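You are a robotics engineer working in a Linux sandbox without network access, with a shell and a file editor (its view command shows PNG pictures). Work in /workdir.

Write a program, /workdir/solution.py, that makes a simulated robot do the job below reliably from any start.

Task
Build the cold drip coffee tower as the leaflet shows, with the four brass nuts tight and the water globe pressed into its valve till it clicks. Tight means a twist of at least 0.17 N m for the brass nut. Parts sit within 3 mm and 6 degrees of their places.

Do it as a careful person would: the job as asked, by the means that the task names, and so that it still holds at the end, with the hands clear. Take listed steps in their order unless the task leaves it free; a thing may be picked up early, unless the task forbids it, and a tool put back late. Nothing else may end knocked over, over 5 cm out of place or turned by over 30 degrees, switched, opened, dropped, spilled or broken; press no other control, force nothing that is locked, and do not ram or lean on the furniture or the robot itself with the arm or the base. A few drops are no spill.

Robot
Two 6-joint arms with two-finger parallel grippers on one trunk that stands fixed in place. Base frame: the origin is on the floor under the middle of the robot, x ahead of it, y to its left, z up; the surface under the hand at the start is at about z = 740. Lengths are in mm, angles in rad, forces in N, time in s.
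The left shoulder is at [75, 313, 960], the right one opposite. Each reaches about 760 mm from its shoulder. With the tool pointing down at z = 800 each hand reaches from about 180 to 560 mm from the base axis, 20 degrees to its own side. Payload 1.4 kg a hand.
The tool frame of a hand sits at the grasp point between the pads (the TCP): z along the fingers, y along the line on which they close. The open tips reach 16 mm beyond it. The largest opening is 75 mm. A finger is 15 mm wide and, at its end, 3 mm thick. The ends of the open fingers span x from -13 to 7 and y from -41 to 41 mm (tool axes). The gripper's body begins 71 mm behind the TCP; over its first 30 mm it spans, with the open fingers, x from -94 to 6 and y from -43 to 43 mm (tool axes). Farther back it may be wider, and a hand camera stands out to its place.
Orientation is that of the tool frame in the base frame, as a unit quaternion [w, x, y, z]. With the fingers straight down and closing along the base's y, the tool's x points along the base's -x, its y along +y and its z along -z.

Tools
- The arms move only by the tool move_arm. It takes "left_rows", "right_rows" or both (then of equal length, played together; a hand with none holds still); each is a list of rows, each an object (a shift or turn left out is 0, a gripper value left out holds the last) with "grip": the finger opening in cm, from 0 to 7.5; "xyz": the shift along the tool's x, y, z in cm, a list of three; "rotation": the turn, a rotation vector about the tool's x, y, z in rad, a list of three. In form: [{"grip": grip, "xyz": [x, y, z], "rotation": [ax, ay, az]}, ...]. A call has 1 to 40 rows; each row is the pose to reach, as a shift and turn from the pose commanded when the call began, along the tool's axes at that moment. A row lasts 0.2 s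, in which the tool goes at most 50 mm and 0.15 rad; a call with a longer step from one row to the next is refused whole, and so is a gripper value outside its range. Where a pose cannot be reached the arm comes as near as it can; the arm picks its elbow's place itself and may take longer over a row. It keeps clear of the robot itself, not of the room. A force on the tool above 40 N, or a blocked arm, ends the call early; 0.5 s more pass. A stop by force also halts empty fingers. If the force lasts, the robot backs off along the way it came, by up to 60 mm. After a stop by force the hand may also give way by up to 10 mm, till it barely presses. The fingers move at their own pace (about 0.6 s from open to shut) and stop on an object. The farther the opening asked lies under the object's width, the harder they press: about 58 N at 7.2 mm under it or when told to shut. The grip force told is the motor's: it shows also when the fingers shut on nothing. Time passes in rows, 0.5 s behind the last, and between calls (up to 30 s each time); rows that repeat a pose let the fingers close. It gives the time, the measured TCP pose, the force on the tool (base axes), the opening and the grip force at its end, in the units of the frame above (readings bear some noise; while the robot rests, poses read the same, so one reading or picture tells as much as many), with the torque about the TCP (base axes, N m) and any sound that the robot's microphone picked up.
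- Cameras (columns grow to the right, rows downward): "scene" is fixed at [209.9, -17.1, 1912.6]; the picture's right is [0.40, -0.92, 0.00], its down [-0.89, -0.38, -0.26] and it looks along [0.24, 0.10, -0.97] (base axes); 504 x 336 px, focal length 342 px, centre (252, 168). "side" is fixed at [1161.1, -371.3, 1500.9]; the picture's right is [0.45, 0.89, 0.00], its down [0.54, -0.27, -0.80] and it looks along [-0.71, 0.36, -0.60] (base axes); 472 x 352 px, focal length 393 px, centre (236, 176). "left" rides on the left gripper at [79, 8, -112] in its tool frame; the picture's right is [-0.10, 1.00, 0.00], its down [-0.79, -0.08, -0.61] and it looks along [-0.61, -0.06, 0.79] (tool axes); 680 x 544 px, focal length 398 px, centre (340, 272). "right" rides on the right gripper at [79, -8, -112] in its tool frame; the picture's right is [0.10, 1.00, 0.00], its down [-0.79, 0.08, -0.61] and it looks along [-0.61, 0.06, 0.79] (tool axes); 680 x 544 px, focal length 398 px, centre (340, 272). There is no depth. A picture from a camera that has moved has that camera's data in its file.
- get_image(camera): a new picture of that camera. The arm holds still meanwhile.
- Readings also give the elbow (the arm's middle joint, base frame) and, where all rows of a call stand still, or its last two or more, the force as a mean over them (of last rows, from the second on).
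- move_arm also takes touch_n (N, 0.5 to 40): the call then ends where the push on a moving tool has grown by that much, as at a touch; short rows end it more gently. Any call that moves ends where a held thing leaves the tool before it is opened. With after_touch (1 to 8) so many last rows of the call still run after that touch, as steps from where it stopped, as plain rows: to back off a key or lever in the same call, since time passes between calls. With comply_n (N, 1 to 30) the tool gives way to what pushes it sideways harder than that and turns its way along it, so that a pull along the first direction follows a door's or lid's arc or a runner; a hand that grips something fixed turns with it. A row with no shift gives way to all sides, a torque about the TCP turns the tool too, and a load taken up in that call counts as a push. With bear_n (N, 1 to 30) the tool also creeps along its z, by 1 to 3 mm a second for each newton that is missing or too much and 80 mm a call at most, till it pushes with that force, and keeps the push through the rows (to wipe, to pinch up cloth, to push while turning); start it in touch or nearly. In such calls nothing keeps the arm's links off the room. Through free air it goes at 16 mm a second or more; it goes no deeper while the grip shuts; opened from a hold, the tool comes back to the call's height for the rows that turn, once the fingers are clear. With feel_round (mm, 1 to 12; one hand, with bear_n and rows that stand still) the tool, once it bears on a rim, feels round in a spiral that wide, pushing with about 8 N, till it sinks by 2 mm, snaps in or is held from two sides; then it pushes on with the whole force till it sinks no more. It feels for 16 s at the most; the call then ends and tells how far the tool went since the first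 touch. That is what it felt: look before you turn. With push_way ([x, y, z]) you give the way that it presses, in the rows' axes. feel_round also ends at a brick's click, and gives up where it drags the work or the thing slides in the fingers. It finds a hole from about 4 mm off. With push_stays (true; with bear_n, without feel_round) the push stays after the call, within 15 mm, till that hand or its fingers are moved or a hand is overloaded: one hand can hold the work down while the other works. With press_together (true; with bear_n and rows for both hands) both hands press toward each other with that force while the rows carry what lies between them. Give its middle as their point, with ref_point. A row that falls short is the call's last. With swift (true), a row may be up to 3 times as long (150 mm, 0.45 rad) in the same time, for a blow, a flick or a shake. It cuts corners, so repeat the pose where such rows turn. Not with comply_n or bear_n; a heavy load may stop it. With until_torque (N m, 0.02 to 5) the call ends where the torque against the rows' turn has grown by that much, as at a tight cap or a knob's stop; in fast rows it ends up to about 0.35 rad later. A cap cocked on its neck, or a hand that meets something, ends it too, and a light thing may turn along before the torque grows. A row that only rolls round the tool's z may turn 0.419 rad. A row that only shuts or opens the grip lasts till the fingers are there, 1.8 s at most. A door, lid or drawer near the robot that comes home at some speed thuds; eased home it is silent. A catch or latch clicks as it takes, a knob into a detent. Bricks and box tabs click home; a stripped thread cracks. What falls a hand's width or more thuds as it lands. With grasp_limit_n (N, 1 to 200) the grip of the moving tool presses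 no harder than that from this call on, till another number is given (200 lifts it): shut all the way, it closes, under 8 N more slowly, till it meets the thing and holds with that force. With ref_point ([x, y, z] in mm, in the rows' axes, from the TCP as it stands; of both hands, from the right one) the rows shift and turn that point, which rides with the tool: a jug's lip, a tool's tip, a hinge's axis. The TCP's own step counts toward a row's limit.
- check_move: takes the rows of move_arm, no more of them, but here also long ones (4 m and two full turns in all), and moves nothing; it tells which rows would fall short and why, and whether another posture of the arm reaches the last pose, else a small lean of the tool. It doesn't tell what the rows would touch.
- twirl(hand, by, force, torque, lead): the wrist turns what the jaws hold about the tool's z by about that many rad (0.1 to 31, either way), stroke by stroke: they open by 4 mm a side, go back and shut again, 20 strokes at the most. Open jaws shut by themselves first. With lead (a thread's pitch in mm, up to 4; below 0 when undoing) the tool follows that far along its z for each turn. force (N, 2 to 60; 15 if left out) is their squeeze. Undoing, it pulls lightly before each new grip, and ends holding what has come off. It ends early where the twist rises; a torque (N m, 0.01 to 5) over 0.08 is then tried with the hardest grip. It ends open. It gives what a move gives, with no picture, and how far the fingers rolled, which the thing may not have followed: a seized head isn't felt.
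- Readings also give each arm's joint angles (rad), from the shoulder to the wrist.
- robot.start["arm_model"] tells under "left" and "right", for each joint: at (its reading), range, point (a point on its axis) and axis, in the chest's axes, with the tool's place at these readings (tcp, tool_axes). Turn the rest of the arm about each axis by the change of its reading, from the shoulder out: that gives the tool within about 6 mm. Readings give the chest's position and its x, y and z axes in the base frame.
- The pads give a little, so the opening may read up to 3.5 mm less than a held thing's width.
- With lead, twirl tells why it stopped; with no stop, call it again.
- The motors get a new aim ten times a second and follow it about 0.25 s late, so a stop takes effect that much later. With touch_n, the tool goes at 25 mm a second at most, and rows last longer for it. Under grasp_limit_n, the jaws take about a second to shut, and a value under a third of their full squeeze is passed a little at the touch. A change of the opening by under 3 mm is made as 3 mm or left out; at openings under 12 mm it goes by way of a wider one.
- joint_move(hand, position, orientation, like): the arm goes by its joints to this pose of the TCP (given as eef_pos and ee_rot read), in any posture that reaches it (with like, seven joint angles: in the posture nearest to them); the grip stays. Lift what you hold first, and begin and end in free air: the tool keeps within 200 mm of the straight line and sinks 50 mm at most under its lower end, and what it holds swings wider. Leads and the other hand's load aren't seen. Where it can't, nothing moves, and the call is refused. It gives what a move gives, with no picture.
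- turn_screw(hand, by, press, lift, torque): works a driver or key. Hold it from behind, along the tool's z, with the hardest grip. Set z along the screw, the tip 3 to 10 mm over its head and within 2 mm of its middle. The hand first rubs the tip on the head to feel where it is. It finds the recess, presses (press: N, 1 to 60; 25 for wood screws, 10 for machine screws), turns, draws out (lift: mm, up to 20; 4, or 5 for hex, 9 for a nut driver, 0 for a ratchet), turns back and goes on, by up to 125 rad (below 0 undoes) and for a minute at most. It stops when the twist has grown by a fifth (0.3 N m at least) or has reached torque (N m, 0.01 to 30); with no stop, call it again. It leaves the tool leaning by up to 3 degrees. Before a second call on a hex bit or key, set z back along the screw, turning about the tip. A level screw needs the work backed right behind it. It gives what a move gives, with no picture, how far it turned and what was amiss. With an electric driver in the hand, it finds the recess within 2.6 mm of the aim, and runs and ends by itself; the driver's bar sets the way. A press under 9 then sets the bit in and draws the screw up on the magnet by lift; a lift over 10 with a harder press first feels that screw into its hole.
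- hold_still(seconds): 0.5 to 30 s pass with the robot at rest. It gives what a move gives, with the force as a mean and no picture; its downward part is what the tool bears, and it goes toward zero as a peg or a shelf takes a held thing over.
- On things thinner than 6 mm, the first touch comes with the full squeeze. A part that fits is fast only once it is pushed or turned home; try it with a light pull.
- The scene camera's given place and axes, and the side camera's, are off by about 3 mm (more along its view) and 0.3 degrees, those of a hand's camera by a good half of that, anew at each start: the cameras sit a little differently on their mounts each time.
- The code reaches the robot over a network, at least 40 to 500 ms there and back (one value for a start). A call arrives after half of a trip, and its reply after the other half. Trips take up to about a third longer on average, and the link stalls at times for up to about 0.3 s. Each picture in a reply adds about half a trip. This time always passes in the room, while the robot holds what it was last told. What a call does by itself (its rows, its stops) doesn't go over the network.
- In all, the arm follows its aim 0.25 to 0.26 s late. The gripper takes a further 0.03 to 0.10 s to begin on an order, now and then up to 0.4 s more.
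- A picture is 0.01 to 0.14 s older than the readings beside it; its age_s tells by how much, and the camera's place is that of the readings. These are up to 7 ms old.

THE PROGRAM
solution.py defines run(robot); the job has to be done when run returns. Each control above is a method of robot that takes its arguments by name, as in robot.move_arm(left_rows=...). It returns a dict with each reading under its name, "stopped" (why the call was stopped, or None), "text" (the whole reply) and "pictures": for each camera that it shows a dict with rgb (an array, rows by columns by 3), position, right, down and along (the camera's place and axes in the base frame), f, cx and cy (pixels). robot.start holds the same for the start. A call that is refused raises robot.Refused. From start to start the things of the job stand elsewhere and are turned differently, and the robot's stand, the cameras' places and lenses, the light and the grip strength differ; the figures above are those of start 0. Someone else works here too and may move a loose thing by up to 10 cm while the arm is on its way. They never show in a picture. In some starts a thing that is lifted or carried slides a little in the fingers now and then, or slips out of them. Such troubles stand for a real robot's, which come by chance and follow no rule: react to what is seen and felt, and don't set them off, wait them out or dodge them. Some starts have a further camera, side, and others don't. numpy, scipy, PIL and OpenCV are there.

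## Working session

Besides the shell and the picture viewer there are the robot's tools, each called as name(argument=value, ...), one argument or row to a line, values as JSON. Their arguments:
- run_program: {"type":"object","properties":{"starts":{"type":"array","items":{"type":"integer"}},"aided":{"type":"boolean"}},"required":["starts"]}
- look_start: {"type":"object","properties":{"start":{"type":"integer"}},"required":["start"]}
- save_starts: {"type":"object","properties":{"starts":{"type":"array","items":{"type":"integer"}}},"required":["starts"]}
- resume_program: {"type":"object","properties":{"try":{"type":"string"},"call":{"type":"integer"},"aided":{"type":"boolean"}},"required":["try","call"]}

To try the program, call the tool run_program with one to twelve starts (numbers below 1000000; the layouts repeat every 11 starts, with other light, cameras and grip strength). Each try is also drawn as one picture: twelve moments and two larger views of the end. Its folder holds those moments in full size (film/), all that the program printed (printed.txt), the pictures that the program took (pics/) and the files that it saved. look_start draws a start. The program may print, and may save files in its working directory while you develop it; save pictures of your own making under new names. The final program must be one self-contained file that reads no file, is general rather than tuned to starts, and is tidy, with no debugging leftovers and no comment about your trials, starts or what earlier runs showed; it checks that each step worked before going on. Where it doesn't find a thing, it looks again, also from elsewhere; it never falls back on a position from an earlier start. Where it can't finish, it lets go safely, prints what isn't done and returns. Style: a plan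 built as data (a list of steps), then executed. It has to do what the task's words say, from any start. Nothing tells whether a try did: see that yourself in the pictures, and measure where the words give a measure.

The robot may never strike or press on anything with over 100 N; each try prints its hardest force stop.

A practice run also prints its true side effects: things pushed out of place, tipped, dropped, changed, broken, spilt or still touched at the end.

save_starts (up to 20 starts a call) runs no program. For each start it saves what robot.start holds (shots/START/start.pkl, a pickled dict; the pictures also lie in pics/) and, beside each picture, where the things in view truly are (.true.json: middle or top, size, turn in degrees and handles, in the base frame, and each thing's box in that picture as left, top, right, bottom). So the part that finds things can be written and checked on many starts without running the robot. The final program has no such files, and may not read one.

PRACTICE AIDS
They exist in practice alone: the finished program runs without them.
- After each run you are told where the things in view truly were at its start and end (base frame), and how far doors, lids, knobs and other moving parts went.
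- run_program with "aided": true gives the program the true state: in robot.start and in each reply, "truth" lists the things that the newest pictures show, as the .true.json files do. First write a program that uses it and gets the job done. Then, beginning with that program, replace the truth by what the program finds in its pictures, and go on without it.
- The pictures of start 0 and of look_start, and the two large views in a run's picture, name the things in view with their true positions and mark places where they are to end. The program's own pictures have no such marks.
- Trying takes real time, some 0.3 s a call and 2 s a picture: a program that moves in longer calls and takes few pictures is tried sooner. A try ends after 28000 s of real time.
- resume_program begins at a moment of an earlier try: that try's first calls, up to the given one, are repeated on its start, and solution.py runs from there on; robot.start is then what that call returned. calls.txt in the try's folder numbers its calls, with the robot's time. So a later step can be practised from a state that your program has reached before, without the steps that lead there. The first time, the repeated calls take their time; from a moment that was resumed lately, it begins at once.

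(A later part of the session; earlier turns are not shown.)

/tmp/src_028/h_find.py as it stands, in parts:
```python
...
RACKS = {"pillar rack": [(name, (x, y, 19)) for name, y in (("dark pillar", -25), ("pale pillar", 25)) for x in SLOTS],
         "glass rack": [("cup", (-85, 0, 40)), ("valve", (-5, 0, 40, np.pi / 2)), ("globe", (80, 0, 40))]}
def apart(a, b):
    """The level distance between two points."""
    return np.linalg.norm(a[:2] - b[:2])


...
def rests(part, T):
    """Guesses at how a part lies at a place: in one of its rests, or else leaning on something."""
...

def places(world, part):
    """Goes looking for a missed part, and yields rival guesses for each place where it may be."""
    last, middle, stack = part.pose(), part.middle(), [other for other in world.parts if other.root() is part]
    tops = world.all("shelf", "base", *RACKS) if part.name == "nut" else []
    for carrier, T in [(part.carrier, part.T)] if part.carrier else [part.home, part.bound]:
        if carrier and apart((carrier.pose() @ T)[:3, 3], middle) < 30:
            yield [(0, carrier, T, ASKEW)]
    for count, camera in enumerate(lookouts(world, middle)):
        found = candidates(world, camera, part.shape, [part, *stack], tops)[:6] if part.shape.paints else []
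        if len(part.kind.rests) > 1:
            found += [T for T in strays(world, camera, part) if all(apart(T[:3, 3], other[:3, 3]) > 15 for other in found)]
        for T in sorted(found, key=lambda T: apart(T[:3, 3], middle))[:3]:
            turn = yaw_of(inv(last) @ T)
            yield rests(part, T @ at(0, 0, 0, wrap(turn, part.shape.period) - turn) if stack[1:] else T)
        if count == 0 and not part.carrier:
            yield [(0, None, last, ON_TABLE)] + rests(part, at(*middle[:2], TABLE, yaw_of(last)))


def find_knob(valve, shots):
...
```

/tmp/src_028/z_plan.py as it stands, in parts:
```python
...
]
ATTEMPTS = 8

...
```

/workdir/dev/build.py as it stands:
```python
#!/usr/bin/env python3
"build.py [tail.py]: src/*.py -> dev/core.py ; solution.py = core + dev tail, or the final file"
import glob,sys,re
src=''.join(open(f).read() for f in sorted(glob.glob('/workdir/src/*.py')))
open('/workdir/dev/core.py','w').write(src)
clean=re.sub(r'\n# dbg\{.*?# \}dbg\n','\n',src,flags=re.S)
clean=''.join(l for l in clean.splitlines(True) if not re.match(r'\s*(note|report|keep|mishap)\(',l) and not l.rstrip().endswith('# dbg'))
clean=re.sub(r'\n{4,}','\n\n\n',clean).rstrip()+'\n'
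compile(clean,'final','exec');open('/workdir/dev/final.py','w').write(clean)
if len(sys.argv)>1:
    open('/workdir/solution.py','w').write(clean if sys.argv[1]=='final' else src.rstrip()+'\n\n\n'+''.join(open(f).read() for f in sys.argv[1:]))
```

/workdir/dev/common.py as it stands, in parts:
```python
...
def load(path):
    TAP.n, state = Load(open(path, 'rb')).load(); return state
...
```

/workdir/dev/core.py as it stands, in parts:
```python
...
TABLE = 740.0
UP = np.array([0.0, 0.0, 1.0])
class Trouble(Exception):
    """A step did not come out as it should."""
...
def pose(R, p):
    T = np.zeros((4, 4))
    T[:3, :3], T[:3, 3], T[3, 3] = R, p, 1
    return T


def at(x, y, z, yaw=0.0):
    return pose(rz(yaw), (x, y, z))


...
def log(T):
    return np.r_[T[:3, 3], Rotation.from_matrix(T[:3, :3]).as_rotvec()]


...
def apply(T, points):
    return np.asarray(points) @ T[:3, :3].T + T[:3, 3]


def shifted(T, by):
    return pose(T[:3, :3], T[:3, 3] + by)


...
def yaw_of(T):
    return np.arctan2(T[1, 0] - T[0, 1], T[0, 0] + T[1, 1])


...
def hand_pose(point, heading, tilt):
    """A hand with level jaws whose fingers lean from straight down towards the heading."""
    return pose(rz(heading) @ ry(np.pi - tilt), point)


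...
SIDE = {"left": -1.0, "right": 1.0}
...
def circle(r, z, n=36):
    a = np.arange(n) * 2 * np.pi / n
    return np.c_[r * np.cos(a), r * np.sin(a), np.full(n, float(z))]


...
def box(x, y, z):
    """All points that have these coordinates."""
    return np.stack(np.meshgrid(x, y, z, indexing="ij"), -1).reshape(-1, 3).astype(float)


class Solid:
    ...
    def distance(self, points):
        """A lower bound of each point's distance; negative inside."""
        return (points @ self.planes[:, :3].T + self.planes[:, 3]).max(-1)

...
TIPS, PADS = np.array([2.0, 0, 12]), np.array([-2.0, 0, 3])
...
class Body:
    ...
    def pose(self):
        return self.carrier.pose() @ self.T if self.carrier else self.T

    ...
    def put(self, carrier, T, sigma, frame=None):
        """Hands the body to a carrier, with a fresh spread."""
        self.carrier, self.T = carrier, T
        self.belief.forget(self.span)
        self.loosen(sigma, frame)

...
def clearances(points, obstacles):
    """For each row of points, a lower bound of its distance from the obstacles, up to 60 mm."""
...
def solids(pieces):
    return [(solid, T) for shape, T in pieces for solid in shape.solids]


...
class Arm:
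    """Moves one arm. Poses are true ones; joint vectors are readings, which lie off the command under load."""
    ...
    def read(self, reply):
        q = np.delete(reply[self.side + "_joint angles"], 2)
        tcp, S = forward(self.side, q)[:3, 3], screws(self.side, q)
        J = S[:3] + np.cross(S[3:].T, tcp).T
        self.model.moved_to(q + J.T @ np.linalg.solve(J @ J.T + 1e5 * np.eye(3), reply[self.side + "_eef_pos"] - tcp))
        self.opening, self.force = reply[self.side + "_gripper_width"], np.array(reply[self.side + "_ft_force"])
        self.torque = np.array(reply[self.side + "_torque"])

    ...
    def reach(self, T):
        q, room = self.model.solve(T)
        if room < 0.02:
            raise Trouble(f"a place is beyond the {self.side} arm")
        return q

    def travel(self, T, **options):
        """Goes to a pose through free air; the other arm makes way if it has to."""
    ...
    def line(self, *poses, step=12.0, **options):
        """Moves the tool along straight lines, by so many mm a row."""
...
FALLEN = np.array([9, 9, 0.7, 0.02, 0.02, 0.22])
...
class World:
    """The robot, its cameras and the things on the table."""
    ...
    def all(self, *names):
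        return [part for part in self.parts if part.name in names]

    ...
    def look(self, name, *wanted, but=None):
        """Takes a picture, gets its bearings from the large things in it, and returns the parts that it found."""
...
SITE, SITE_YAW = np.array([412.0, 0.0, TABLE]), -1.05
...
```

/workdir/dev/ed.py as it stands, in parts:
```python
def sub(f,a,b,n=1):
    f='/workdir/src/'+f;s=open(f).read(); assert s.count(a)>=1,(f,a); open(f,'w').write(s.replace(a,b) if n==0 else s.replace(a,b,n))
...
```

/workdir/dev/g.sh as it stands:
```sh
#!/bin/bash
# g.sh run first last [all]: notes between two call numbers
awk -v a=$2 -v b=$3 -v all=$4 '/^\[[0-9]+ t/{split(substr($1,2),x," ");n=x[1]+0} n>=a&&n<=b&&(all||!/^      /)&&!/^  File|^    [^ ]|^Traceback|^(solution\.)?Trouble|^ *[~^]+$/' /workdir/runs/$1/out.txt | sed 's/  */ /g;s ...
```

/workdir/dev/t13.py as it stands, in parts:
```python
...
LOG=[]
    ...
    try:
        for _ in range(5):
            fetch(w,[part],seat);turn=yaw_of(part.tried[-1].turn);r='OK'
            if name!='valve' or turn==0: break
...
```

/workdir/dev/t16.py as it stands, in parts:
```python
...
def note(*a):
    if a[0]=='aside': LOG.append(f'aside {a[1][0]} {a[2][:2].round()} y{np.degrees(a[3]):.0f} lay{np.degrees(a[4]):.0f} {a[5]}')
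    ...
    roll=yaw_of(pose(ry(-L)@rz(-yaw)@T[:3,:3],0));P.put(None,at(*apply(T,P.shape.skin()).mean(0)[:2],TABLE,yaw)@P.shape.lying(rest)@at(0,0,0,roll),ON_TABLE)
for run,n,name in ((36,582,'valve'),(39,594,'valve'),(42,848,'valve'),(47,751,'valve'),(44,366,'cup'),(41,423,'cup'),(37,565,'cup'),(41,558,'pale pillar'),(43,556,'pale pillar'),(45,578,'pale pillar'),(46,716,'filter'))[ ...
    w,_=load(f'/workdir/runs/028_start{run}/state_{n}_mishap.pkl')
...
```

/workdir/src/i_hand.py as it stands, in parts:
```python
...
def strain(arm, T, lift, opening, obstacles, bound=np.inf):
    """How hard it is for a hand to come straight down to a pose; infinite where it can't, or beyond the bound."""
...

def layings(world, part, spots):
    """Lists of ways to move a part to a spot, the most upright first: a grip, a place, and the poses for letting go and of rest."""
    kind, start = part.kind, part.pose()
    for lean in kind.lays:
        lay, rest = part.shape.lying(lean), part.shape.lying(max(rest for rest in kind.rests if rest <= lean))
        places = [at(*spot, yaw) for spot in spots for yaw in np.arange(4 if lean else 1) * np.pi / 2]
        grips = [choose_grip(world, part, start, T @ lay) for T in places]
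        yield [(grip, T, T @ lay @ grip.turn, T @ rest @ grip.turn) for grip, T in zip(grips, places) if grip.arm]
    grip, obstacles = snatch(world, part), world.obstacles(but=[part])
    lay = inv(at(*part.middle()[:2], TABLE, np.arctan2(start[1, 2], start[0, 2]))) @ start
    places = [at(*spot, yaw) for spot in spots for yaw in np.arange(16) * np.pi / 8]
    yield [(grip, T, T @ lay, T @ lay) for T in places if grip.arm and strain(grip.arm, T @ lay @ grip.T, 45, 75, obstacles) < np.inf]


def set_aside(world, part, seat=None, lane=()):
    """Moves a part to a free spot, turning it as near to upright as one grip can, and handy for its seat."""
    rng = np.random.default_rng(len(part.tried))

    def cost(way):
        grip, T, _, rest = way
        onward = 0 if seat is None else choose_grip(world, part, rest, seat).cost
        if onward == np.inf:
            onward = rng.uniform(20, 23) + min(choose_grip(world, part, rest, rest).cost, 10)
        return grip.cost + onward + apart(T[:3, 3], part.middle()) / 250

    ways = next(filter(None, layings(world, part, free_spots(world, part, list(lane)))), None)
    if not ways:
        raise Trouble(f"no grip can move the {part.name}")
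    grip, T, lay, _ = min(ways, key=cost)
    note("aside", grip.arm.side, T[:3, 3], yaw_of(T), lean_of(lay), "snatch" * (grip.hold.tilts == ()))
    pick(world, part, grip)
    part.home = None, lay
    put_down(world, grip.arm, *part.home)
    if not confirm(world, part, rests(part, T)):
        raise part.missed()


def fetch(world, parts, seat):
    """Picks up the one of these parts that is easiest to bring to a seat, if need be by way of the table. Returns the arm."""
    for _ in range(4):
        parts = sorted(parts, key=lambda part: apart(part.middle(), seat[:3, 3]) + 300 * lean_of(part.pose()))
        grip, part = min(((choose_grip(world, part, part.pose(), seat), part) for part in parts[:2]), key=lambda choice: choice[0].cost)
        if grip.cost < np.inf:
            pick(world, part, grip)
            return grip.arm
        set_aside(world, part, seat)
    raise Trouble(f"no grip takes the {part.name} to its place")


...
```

```bash
cd /workdir/dev && python3 - <<'E'
import pickle,glob,numpy as np
for run,a,b,side in (('026_start24',202,206,'right'),('026_start31',586,590,'right'),('028_start41',147,153,'right'),('028_start47',163,169,'left')):
    L=pickle.load(open(f'/workdir/runs/{run}/log.pkl','rb'));print(run)
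    for n,name,k,r in L:
        if a<=n<=b and name!='get_image': print(' ',n,name,len(k.get(side+'_rows',[])),r[side+'_eef_pos'],r[side+'_ft_force'],r[side+'_torque'],r[side+'_gripper_width'],np.round(r[side+'_joint angles'],2),(r['stopped'] or '')[:20])
E
bash g.sh 026_start31 584 592 | head; bash g.sh 028_start41 135 185 | head -30;  bash g.sh 028_start47 150 225 | head -40
```

```text
026_start24
  202 move_arm 10 [350.9, -139.4, 826.2] [-2.0, -1.7, -0.1] [0.01, -0.04, -0.03] 63.8 [ 0.51  0.22  0.    2.24  0.27  1.58 -0.01] 
  203 move_arm 10 [349.9, -139.7, 826.7] [1.4, 0.6, -0.5] [-0.01, 0.04, 0.01] 63.8 [ 0.51  0.22  0.    2.25  0.28  1.58 -0.02] 
  204 move_arm 3 [349.5, -140.4, 828.6] [-1.5, -1.5, -0.5] [0.02, 0.01, -0.02] 45.4 [ 0.51  0.21  0.    2.25  0.28  1.58 -0.02] stopped in row 2 (ri
  205 joint_move 0 [349.4, -140.6, 828.6] [-0.1, 0.2, 0.3] [-0.01, -0.03, 0.0] 45.4 [ 0.51  0.21  0.    2.25  0.28  1.58 -0.02] 
  206 move_arm 8 [349.7, -141.5, 852.8] [0.8, 0.1, -3.4] [0.02, -0.06, 0.0] 45.4 [ 0.51  0.15  0.    2.2   0.38  1.58 -0.02] 
026_start31
  586 move_arm 10 [334.0, -154.4, 747.7] [-3.7, -1.4, 4.5] [0.08, -0.03, 0.1] 38.0 [ 0.48  0.4   0.    2.72 -0.7   1.55 -0.01] 
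  587 move_arm 10 [334.2, -154.4, 747.7] [-4.4, -3.5, 6.0] [0.08, -0.09, 0.05] 38.0 [ 0.48  0.4   0.    2.72 -0.7   1.55 -0.01] 
  588 move_arm 10 [334.6, -153.3, 747.5] [-0.7, -0.7, 1.6] [0.0, 0.08, 0.02] 38.0 [ 0.48  0.41  0.    2.72 -0.7   1.54 -0.02] stopped in row 3 (ri
  589 joint_move 0 [334.7, -153.5, 747.5] [-0.6, -1.5, 1.0] [0.01, 0.0, 0.02] 38.0 [ 0.48  0.41  0.    2.72 -0.7   1.55 -0.02] 
  590 move_arm 3 [337.3, -152.4, 747.7] [-1.4, -0.6, 1.2] [0.04, 0.08, 0.05] 22.5 [ 0.48  0.41  0.    2.72 -0.7   1.55 -0.01] 
028_start41
  147 move_arm 7 [547.5, 51.0, 770.4] [10.6, 0.5, 1.5] [0.09, -0.23, -0.03] 10.8 [ 0.62  0.98  0.    1.48 -0.21  1.54 -0.05] 
  149 move_arm 7 [535.9, 46.5, 773.1] [1.0, 0.8, -0.1] [0.0, -0.05, -0.08] 10.8 [ 0.62  0.94  0.    1.56 -0.26  1.51 -0.08] stopped in row 7 (ri
  151 move_arm 9 [516.8, 44.7, 773.1] [0.1, 1.0, -0.6] [-0.1, -0.16, -0.17] 10.8 [ 0.63  0.89  0.    1.65 -0.28  1.48 -0.09] stopped in row 9 (ri
  153 move_arm 9 [499.7, 43.5, 773.0] [0.0, 0.3, 0.8] [-0.08, -0.23, -0.14] 10.8 [ 0.64  0.85  0.    1.73 -0.33  1.47 -0.1 ] stopped in row 9 (ri
028_start47
  163 move_arm 7 [527.2, -42.1, 776.9] [14.3, 2.4, 2.4] [0.01, 0.05, -0.13] 11.0 [ 0.65  0.9   0.    1.65 -0.33  1.66  0.13] 
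  165 move_arm 7 [517.7, -40.3, 779.0] [0.5, 1.0, 0.1] [0.06, -0.12, 0.06] 11.0 [ 0.66  0.87  0.    1.71 -0.36  1.67  0.12] stopped in row 7 (le
  167 move_arm 8 [502.8, -45.2, 779.4] [0.7, 0.5, 0.4] [0.09, -0.07, 0.1] 11.0 [ 0.68  0.84  0.    1.75 -0.37  1.68  0.13] stopped in row 8 (le
  169 move_arm 9 [487.6, -51.3, 779.4] [0.9, -0.9, 0.4] [0.11, -0.07, 0.1] 11.0 [ 0.71  0.82  0.    1.79 -0.38  1.68  0.14] stopped in row 9 (le
[585 t1166] pick miss [2.54 0.18 -2.25] [-0.07 0.75 -0.1]
[588 t1172] STOP right stopped in row 3 (right hand): the force on the tool passed its limit at 40 N (the readings are from after the stop); the commanded pose is now the
[590 t1174] closed 22.5 [-0.52 0.62 0.75] [-0.19 -0.09 -0.01]
[591 t1176] lifted 22.5 [-1.6 -0.1 -6.6]
[142 t380] pinch 10.8 [0.55 -0.29 0.61]
[144 t383] slip 6.2 10.8 [-0.9 0.02 1.12] [664.26 13.3] -60.44
[146 t386] slip 7.65 10.8 [-0.85 0.06 1.19] [653.35 13.25] -56.88
[148 t389] slip 8.77 10.8 [-0.8 0.06 1.27] [640.41 14.51] -53.67
[149 t393] STOP right stopped in row 7 (right hand): the arm was blocked; the commanded pose is now the measured one 10.8 [1. 0.8 -0.1] None
[150 t393] slip 10.65 10.8 [-0.71 0.23 1.13] [627.09 14.7] -50.82
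[151 t397] STOP right stopped in row 9 (right hand): the arm was blocked; the commanded pose is now the measured one 10.8 [0.1 1. -0.6] None
[152 t397] slip 11.06 10.8 [-0.59 0.18 1.29] [608.92 16.75] -48.37
[153 t401] STOP right stopped in row 9 (right hand): the arm was blocked; the commanded pose is now the measured one 10.8 [0. 0.3 0.8] None
[154 t401] slip 12.06 10.8 [-0.66 0.04 1.48] [592.53 18.77] -46.72
[155 t405] STOP right stopped in row 9 (right hand): the arm was blocked; the commanded pose is now the measured one 10.8 [-0.3 0.1 0.7] None
[156 t405] slip 12.71 10.8 [-0.89 -0.2 1.73] [573.28 21.68] -45.28
[157 t410] STOP right stopped in row 9 (right hand): the arm was blocked; the commanded pose is now the measured one 10.8 [-1.4 0.3 1.7] None
[158 t410] slip 13.29 10.8 [-0.76 -0.03 1.86] [555.5 24.24] -44.45
[159 t414] STOP right stopped in row 9 (right hand): the arm was blocked; the commanded pose is now the measured one 10.8 [-1.4 -1.3 1.2] None
[160 t414] slip 13.43 10.8 [-1.02 -0.5 2.1] [534.32 27.72] -43.74
[161 t418] STOP right stopped in row 9 (right hand): the arm was blocked; the commanded pose is now the measured one 10.8 [-0.5 0.1 0.4] None
[162 t418] slip 14.0 10.8 [-1.02 -0.47 2.21] [515.37 30.83] -43.4
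[163 t422] STOP right stopped in row 7 (right hand): the arm was blocked; the commanded pose is now the measured one 10.8 [0. 0.4 0.9] None
[164 t422] slip 14.0 10.8 [-1.47 -1.03 2.38] [499.78 34.55] -43.26
[165 t425] STOP right stopped in row 8 (right hand): the arm was blocked; the commanded pose is now the measured one 10.8 [0.7 0.9 0.4] None
[166 t425] slip 14.0 10.8 [-2.01 -1.71 2.49] [491.88 36.17] -43.28
[170 t431] base at [491.21 35.59 740.01] -42.8
[171 t431] drag left 0.36 44.0 [63.73 -56.3 33.48] [456.54 11.48] -71.7
[180 t463] pinch 10.8 [-0.37 -0.76 -0.54]
[182 t466] slip 5.37 10.8 [-0.12 -0.1 -0.34] [482.36 31.61] -49.72
[184 t468] slip 6.33 10.8 [0.03 -0.36 -0.29] [476.61 30.7] -54.68
[150 t396] drag left 0.29 51.0 [81.3 -51.89 32.73] [528.19 -22.16] -123.04
[158 t414] pinch 11.0 [-1.64 0.02 1.38]
[160 t416] slip 6.72 11.0 [-2.23 0.7 2.63] [634.52 19.58] -115.32
[162 t418] slip 8.84 11.0 [-2.2 0.62 2.53] [625.77 16.72] -117.32
[164 t421] slip 10.59 11.0 [-2.12 0.61 2.59] [614.53 12.29] -119.14
[165 t424] STOP left stopped in row 7 (left hand): the arm was blocked; the commanded pose is now the measured one 11.0 [0.5 1. 0.1] None
[166 t424] slip 13.15 11.0 [-2.74 0.55 2.45] [605.6 14.97] -119.61
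[167 t427] STOP left stopped in row 8 (left hand): the arm was blocked; the commanded pose is now the measured one 11.0 [0.7 0.5 0.4] None
[168 t427] slip 13.91 11.0 [-4.45 1.81 2.83] [593.07 7.86] -120.5
[169 t430] STOP left stopped in row 9 (left hand): the arm was blocked; the commanded pose is now the measured one 11.0 [0.9 -0.9 0.4] None
[170 t430] slip 14.0 11.0 [-4.03 1.92 3.09] [578.35 0.77] -121.28
[171 t433] STOP left stopped in row 8 (left hand): the arm was blocked; the commanded pose is now the measured one 11.0 [0.2 1.4 0.4] None
[172 t433] slip 14.0 11.0 [-4.24 1.85 3.18] [564.78 -5.62] -122.16
[173 t437] STOP left stopped in row 8 (left hand): the arm was blocked; the commanded pose is now the measured one 11.0 [1.8 0.1 0.8] None
[174 t437] slip 14.0 11.0 [-4.87 2.31 3.31] [553.2 -11.75] -122.44
[175 t440] STOP left stopped in row 7 (left hand): the arm was blocked; the commanded pose is now the measured one 11.0 [1.2 1.5 0.9] None
[176 t440] slip 14.0 11.0 [-5.02 2.39 3.41] [543.85 -16.55] -122.99
[177 t442] STOP left stopped in row 7 (left hand): the arm was blocked; the commanded pose is now the measured one 11.0 [0.5 -0.6 1.2] None
[178 t442] slip 14.0 11.0 [-4.93 2.38 3.57] [534.79 -20.6] -123.38
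[182 t447] base at [534.11 -16.22 739.92] -123.19
[183 t447] drag left 1.03 30.0 [-81.3 -49.69 35.19] [411.79 13.6] -60.47
[193 t469] pinch 11.0 [0.17 -0.01 2.46]
[195 t471] slip 5.39 11.0 [-0.11 0.35 2.95] [524.29 -19.91] -116.77
[197 t474] slip 5.7 11.0 [-0.52 0.35 3.01] [515.58 -20.8] -109.71
[199 t476] slip 6.0 11.0 [-0.66 0.51 3.12] [507.06 -21.45] -102.97
[201 t479] slip 6.14 11.0 [-2.01 0.36 3.33] [497.9 -21.51] -96.3
[203 t481] slip 6.58 11.0 [-0.5 0.68 3.19] [488.49 -20.14] -89.0
[205 t484] slip 7.37 11.0 [-0.53 0.7 3.2] [480.53 -18.03] -82.5
[207 t486] slip 7.87 11.0 [-0.4 0.87 3.15] [469.47 -14.99] -75.65
[209 t488] slip 8.75 11.0 [-0.58 0.88 3.19] [459.46 -12.16] -70.45
[211 t491] slip 9.52 11.0 [-0.64 1.03 3.28] [445.85 -7.62] -65.75
[212 t493] STOP left stopped in row 4 (left hand): the arm was blocked; the commanded pose is now the measured one 11.0 [0.9 -0.1 1.1] None
[213 t493] slip 13.24 11.0 [-0.49 1.21 3.08] [443.7 -5.25] -63.88
[214 t495] STOP left None 11.0 [10.4 -4.9 1.8] None
[215 t495] slip 14.0 11.0 [0.67 0.74 3.02] [437.33 -5.02] -64.03
[216 t496] STOP left None 11.0 [8.2 -3. 2.1] None
[217 t496] slip 14.0 11.0 [0.15 0.77 3.23] [438.29 -4.96] -63.97
[218 t498] STOP left None 11.0 [8.6 -3.9 2.1] None
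[219 t498] slip 14.0 11.0 [0.01 0.8 3.28] [438.5 -4.96] -63.93
[223 t502] base at [441.48 -3.66 739.92] -63.73
```

```bash
cd /workdir/dev && python3 - <<'E'
from ed import *
sub('i_hand.py','def layings(','''def nudge(world, part):
    """Pushes a part that no grip reaches some way into the open, with the shut fingers."""
    points, middle, choices = part.points(), part.middle(), []
    obstacles, others, things = (world.obstacles(but=but) for but in ([], [part], [part, world.table]))
    for way in circle(1, 0, 24):
        room = clearances(np.array([points + far * way for far in (0, 20, 40, 60)]), things)
        if room.min() > min(room[0], 5) - 3 and room[-1] > room[0] and middle[0] + 60 * way[0] > world.edge + 50:
            behind = middle + way * (np.min((points - middle) @ way) - 14) + ((points[:, 2].min() - middle[2]) / 2 + 4) * UP
            for arm, heading, tilt in itertools.product(world.arms.values(), np.arange(12) * np.pi / 6, (0.1, 0.45, 0.8)):
                T = hand_pose(behind, heading, tilt) @ at(*-TIPS)
                cost = strain(arm, T, 60, 0, obstacles)
                if cost < np.inf:
                    cost += strain(arm, shifted(T, 75 * way), 60, 0, others) - room[-1] / 10 + way[0] * (middle[0] - SITE[0]) / 100
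                    choices.append((cost, arm, T, way))
    cost, arm, T, way = min(choices, key=lambda choice: choice[0], default=[np.inf] * 4)
    if cost == np.inf:
        raise Trouble(f"the {part.name} is out of reach")
    note("nudge", part.name, arm.side, cost, way, T[:3, 2])
    arm.travel(shifted(T, 60 * UP), grip=0)
    world.look(arm.side)
    arm.line(T, step=4)
    for far in (25, 50, 75):
        arm.line(shifted(T, far * way), step=3)
        if apart(arm.pose()[:3, 3], T[:3, 3] + far * way) > 9:
            break
    arm.line(shifted(arm.pose(), -8 * way), shifted(arm.pose(), 60 * UP - 8 * way), step=6)
    part.put(None, shifted(part.pose(), (far - 20) * way), FALLEN)
    refind(world, part)


def layings(''')
sub('i_hand.py','''        raise Trouble(f"no grip can move the {part.name}")
''','''        return nudge(world, part)
''')
sub('i_hand.py','''    for _ in range(4):
        parts = sorted(''','''    for _ in range(5):
        parts = sorted(''')
sub('h_find.py','''def places(world, part):''','''def perches(part, top, near):
    """Guesses at how a part lies on top of another, around a point."""
    slab = top.shape.solids[0]
    points = box(np.arange(-105, 106, 30), (-30, 0, 30), [slab.hull.points[:, 2].max()])
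    points = apply(top.pose(), points[slab.distance(points - 5 * UP) < -4])
    return [guess for point in points if apart(point, near) < 50 for guess in rests(part, at(*point))]


def places(world, part):''')
sub('h_find.py','''    tops = world.all("shelf", "base", *RACKS) if part.name == "nut" else []
''','''    tops = [top for top in world.all("shelf", "base", *RACKS) if len(part.kind.rests) > 1]
''')
sub('h_find.py','''[part, *stack], tops)[:6]''','''[part, *stack], tops * (part.name == "nut"))[:6]''')
sub('h_find.py','''at(*middle[:2], TABLE, yaw_of(last)))
''','''at(*middle[:2], TABLE, yaw_of(last)))
            yield from filter(None, (perches(part, top, middle) for top in tops))
''')
sub('z_plan.py','ATTEMPTS = 8','ATTEMPTS = 10')
E
python3 build.py; python3 - <<'E'
s=open('/workdir/dev/t16.py').read()
s=s.replace("for run,n,name in","""Arm.travel=lambda a,T,**k:setattr(a.model,'q',a.reach(T))
Arm.line=lambda a,*T,**k:setattr(a.model,'q',a.reach(T[-1]))
World.look=lambda *a:0
def refind(w,p):
    LOG.append(f'nudged to {p.middle()[:2].round()}')
    for a in w.arms.values(): s=SIDE[a.side];a.model.q=a.reach(hand_pose((215,-s*500,1020),-s*.9,.35))
for run,n,name in""").replace("((36,582,'valve'),(39,594,'valve'),(42,848,'valve'),(47,751,'valve'),(44,366,'cup'),(41,423,'cup'),(37,565,'cup'),(41,558,'pale pillar'),(43,556,'pale pillar'),(45,578,'pale pillar'),(46,716,'filter'))","((36,582,'valve'),(44,366,'cup'),(41,423,'cup'),(45,578,'pale pillar'),(46,716,'filter'))")
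open('/workdir/dev/t18.py','w').write(s)
E
export OMP_NUM_THREADS=1 OPENBLAS_NUM_THREADS=1; (python3 t18.py 0 & python3 t18.py 1; wait)
```

```text
36 valve [560. -46.] FAIL the valve is out |  5s
41 cup [698.  18.] FAIL the cup is out o |  6s
44 cup [481. -91.] FAIL the cup is out o |  13s
46 filter [ 569. -151.] OK | nudged to [ 596. -104.] ; aside r [ 502. -230.] y90 lay104 snatch ; r t138 w44.0 c0.6 ; r t88 w14 c2.6 9s
45 pale pillar [370. 101.] FAIL the pale pillar  |  22s
```

```bash
cd /workdir/dev && cat x9.py; export OMP_NUM_THREADS=1 OPENBLAS_NUM_THREADS=1; (python3 dry.py 1 | tail -7 | cut -c1-140 & python3 dry.py 7 | tail -7 | cut -c1-140; wait); python3 lint.py | tail -5
```

```text
_run = run
@guarded
def run(robot): _run(robot)
  [62s t993] swing left 37.0 0.0 1.12
  [63s t1085] fit nut left 0.68 44.0 [-4.877  4.877 17.721] 24 0.0
  [66s t1123] swing left 30.0 0.0 1.07
  [66s t1215] fit valve right 0.86 65.0 [-10.03   -6.     19.884] 46 0.0
  [68s t1263] fit globe right 2.53 72.0 [-0.    -3.471 76.025] 52 0.0
   give [ 0.     0.163  0.13   0.304 -0.315  0.   ]
  [71s t1295] fit lid right 1.03 52.0 [-7.945 -2.129 30.964] 16 0.0
  [76s t1055] swing left 37.0 0.0 1.07
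  [78s t1147] fit nut right 0.5 37.0 [-4.871 -2.812 18.487] 24 0.0
  [81s t1193] swing left 37.0 0.0 1.15
  [81s t1287] fit valve right 0.95 65.0 [-10.03   -6.     19.884] 46 0.0
  [83s t1333] fit globe right 2.51 65.0 [ 0.922 -3.443 76.455] 52 0.0
   give [ 0.     0.163  0.139  0.379  0.249 -0.   ]
  [85s t1365] fit lid right 0.7 52.0 [-7.945  2.129 30.964] 16 0.0
undefined set()
unused set()
unused attr set()
2196 lines; long: 8 max 142
```

```bash
cd /workdir && python3 dev/build.py dev/common.py dev/x9.py && rm -rf /tmp/src_029 && cp -r src /tmp/src_029
```

```text
(no output)
```

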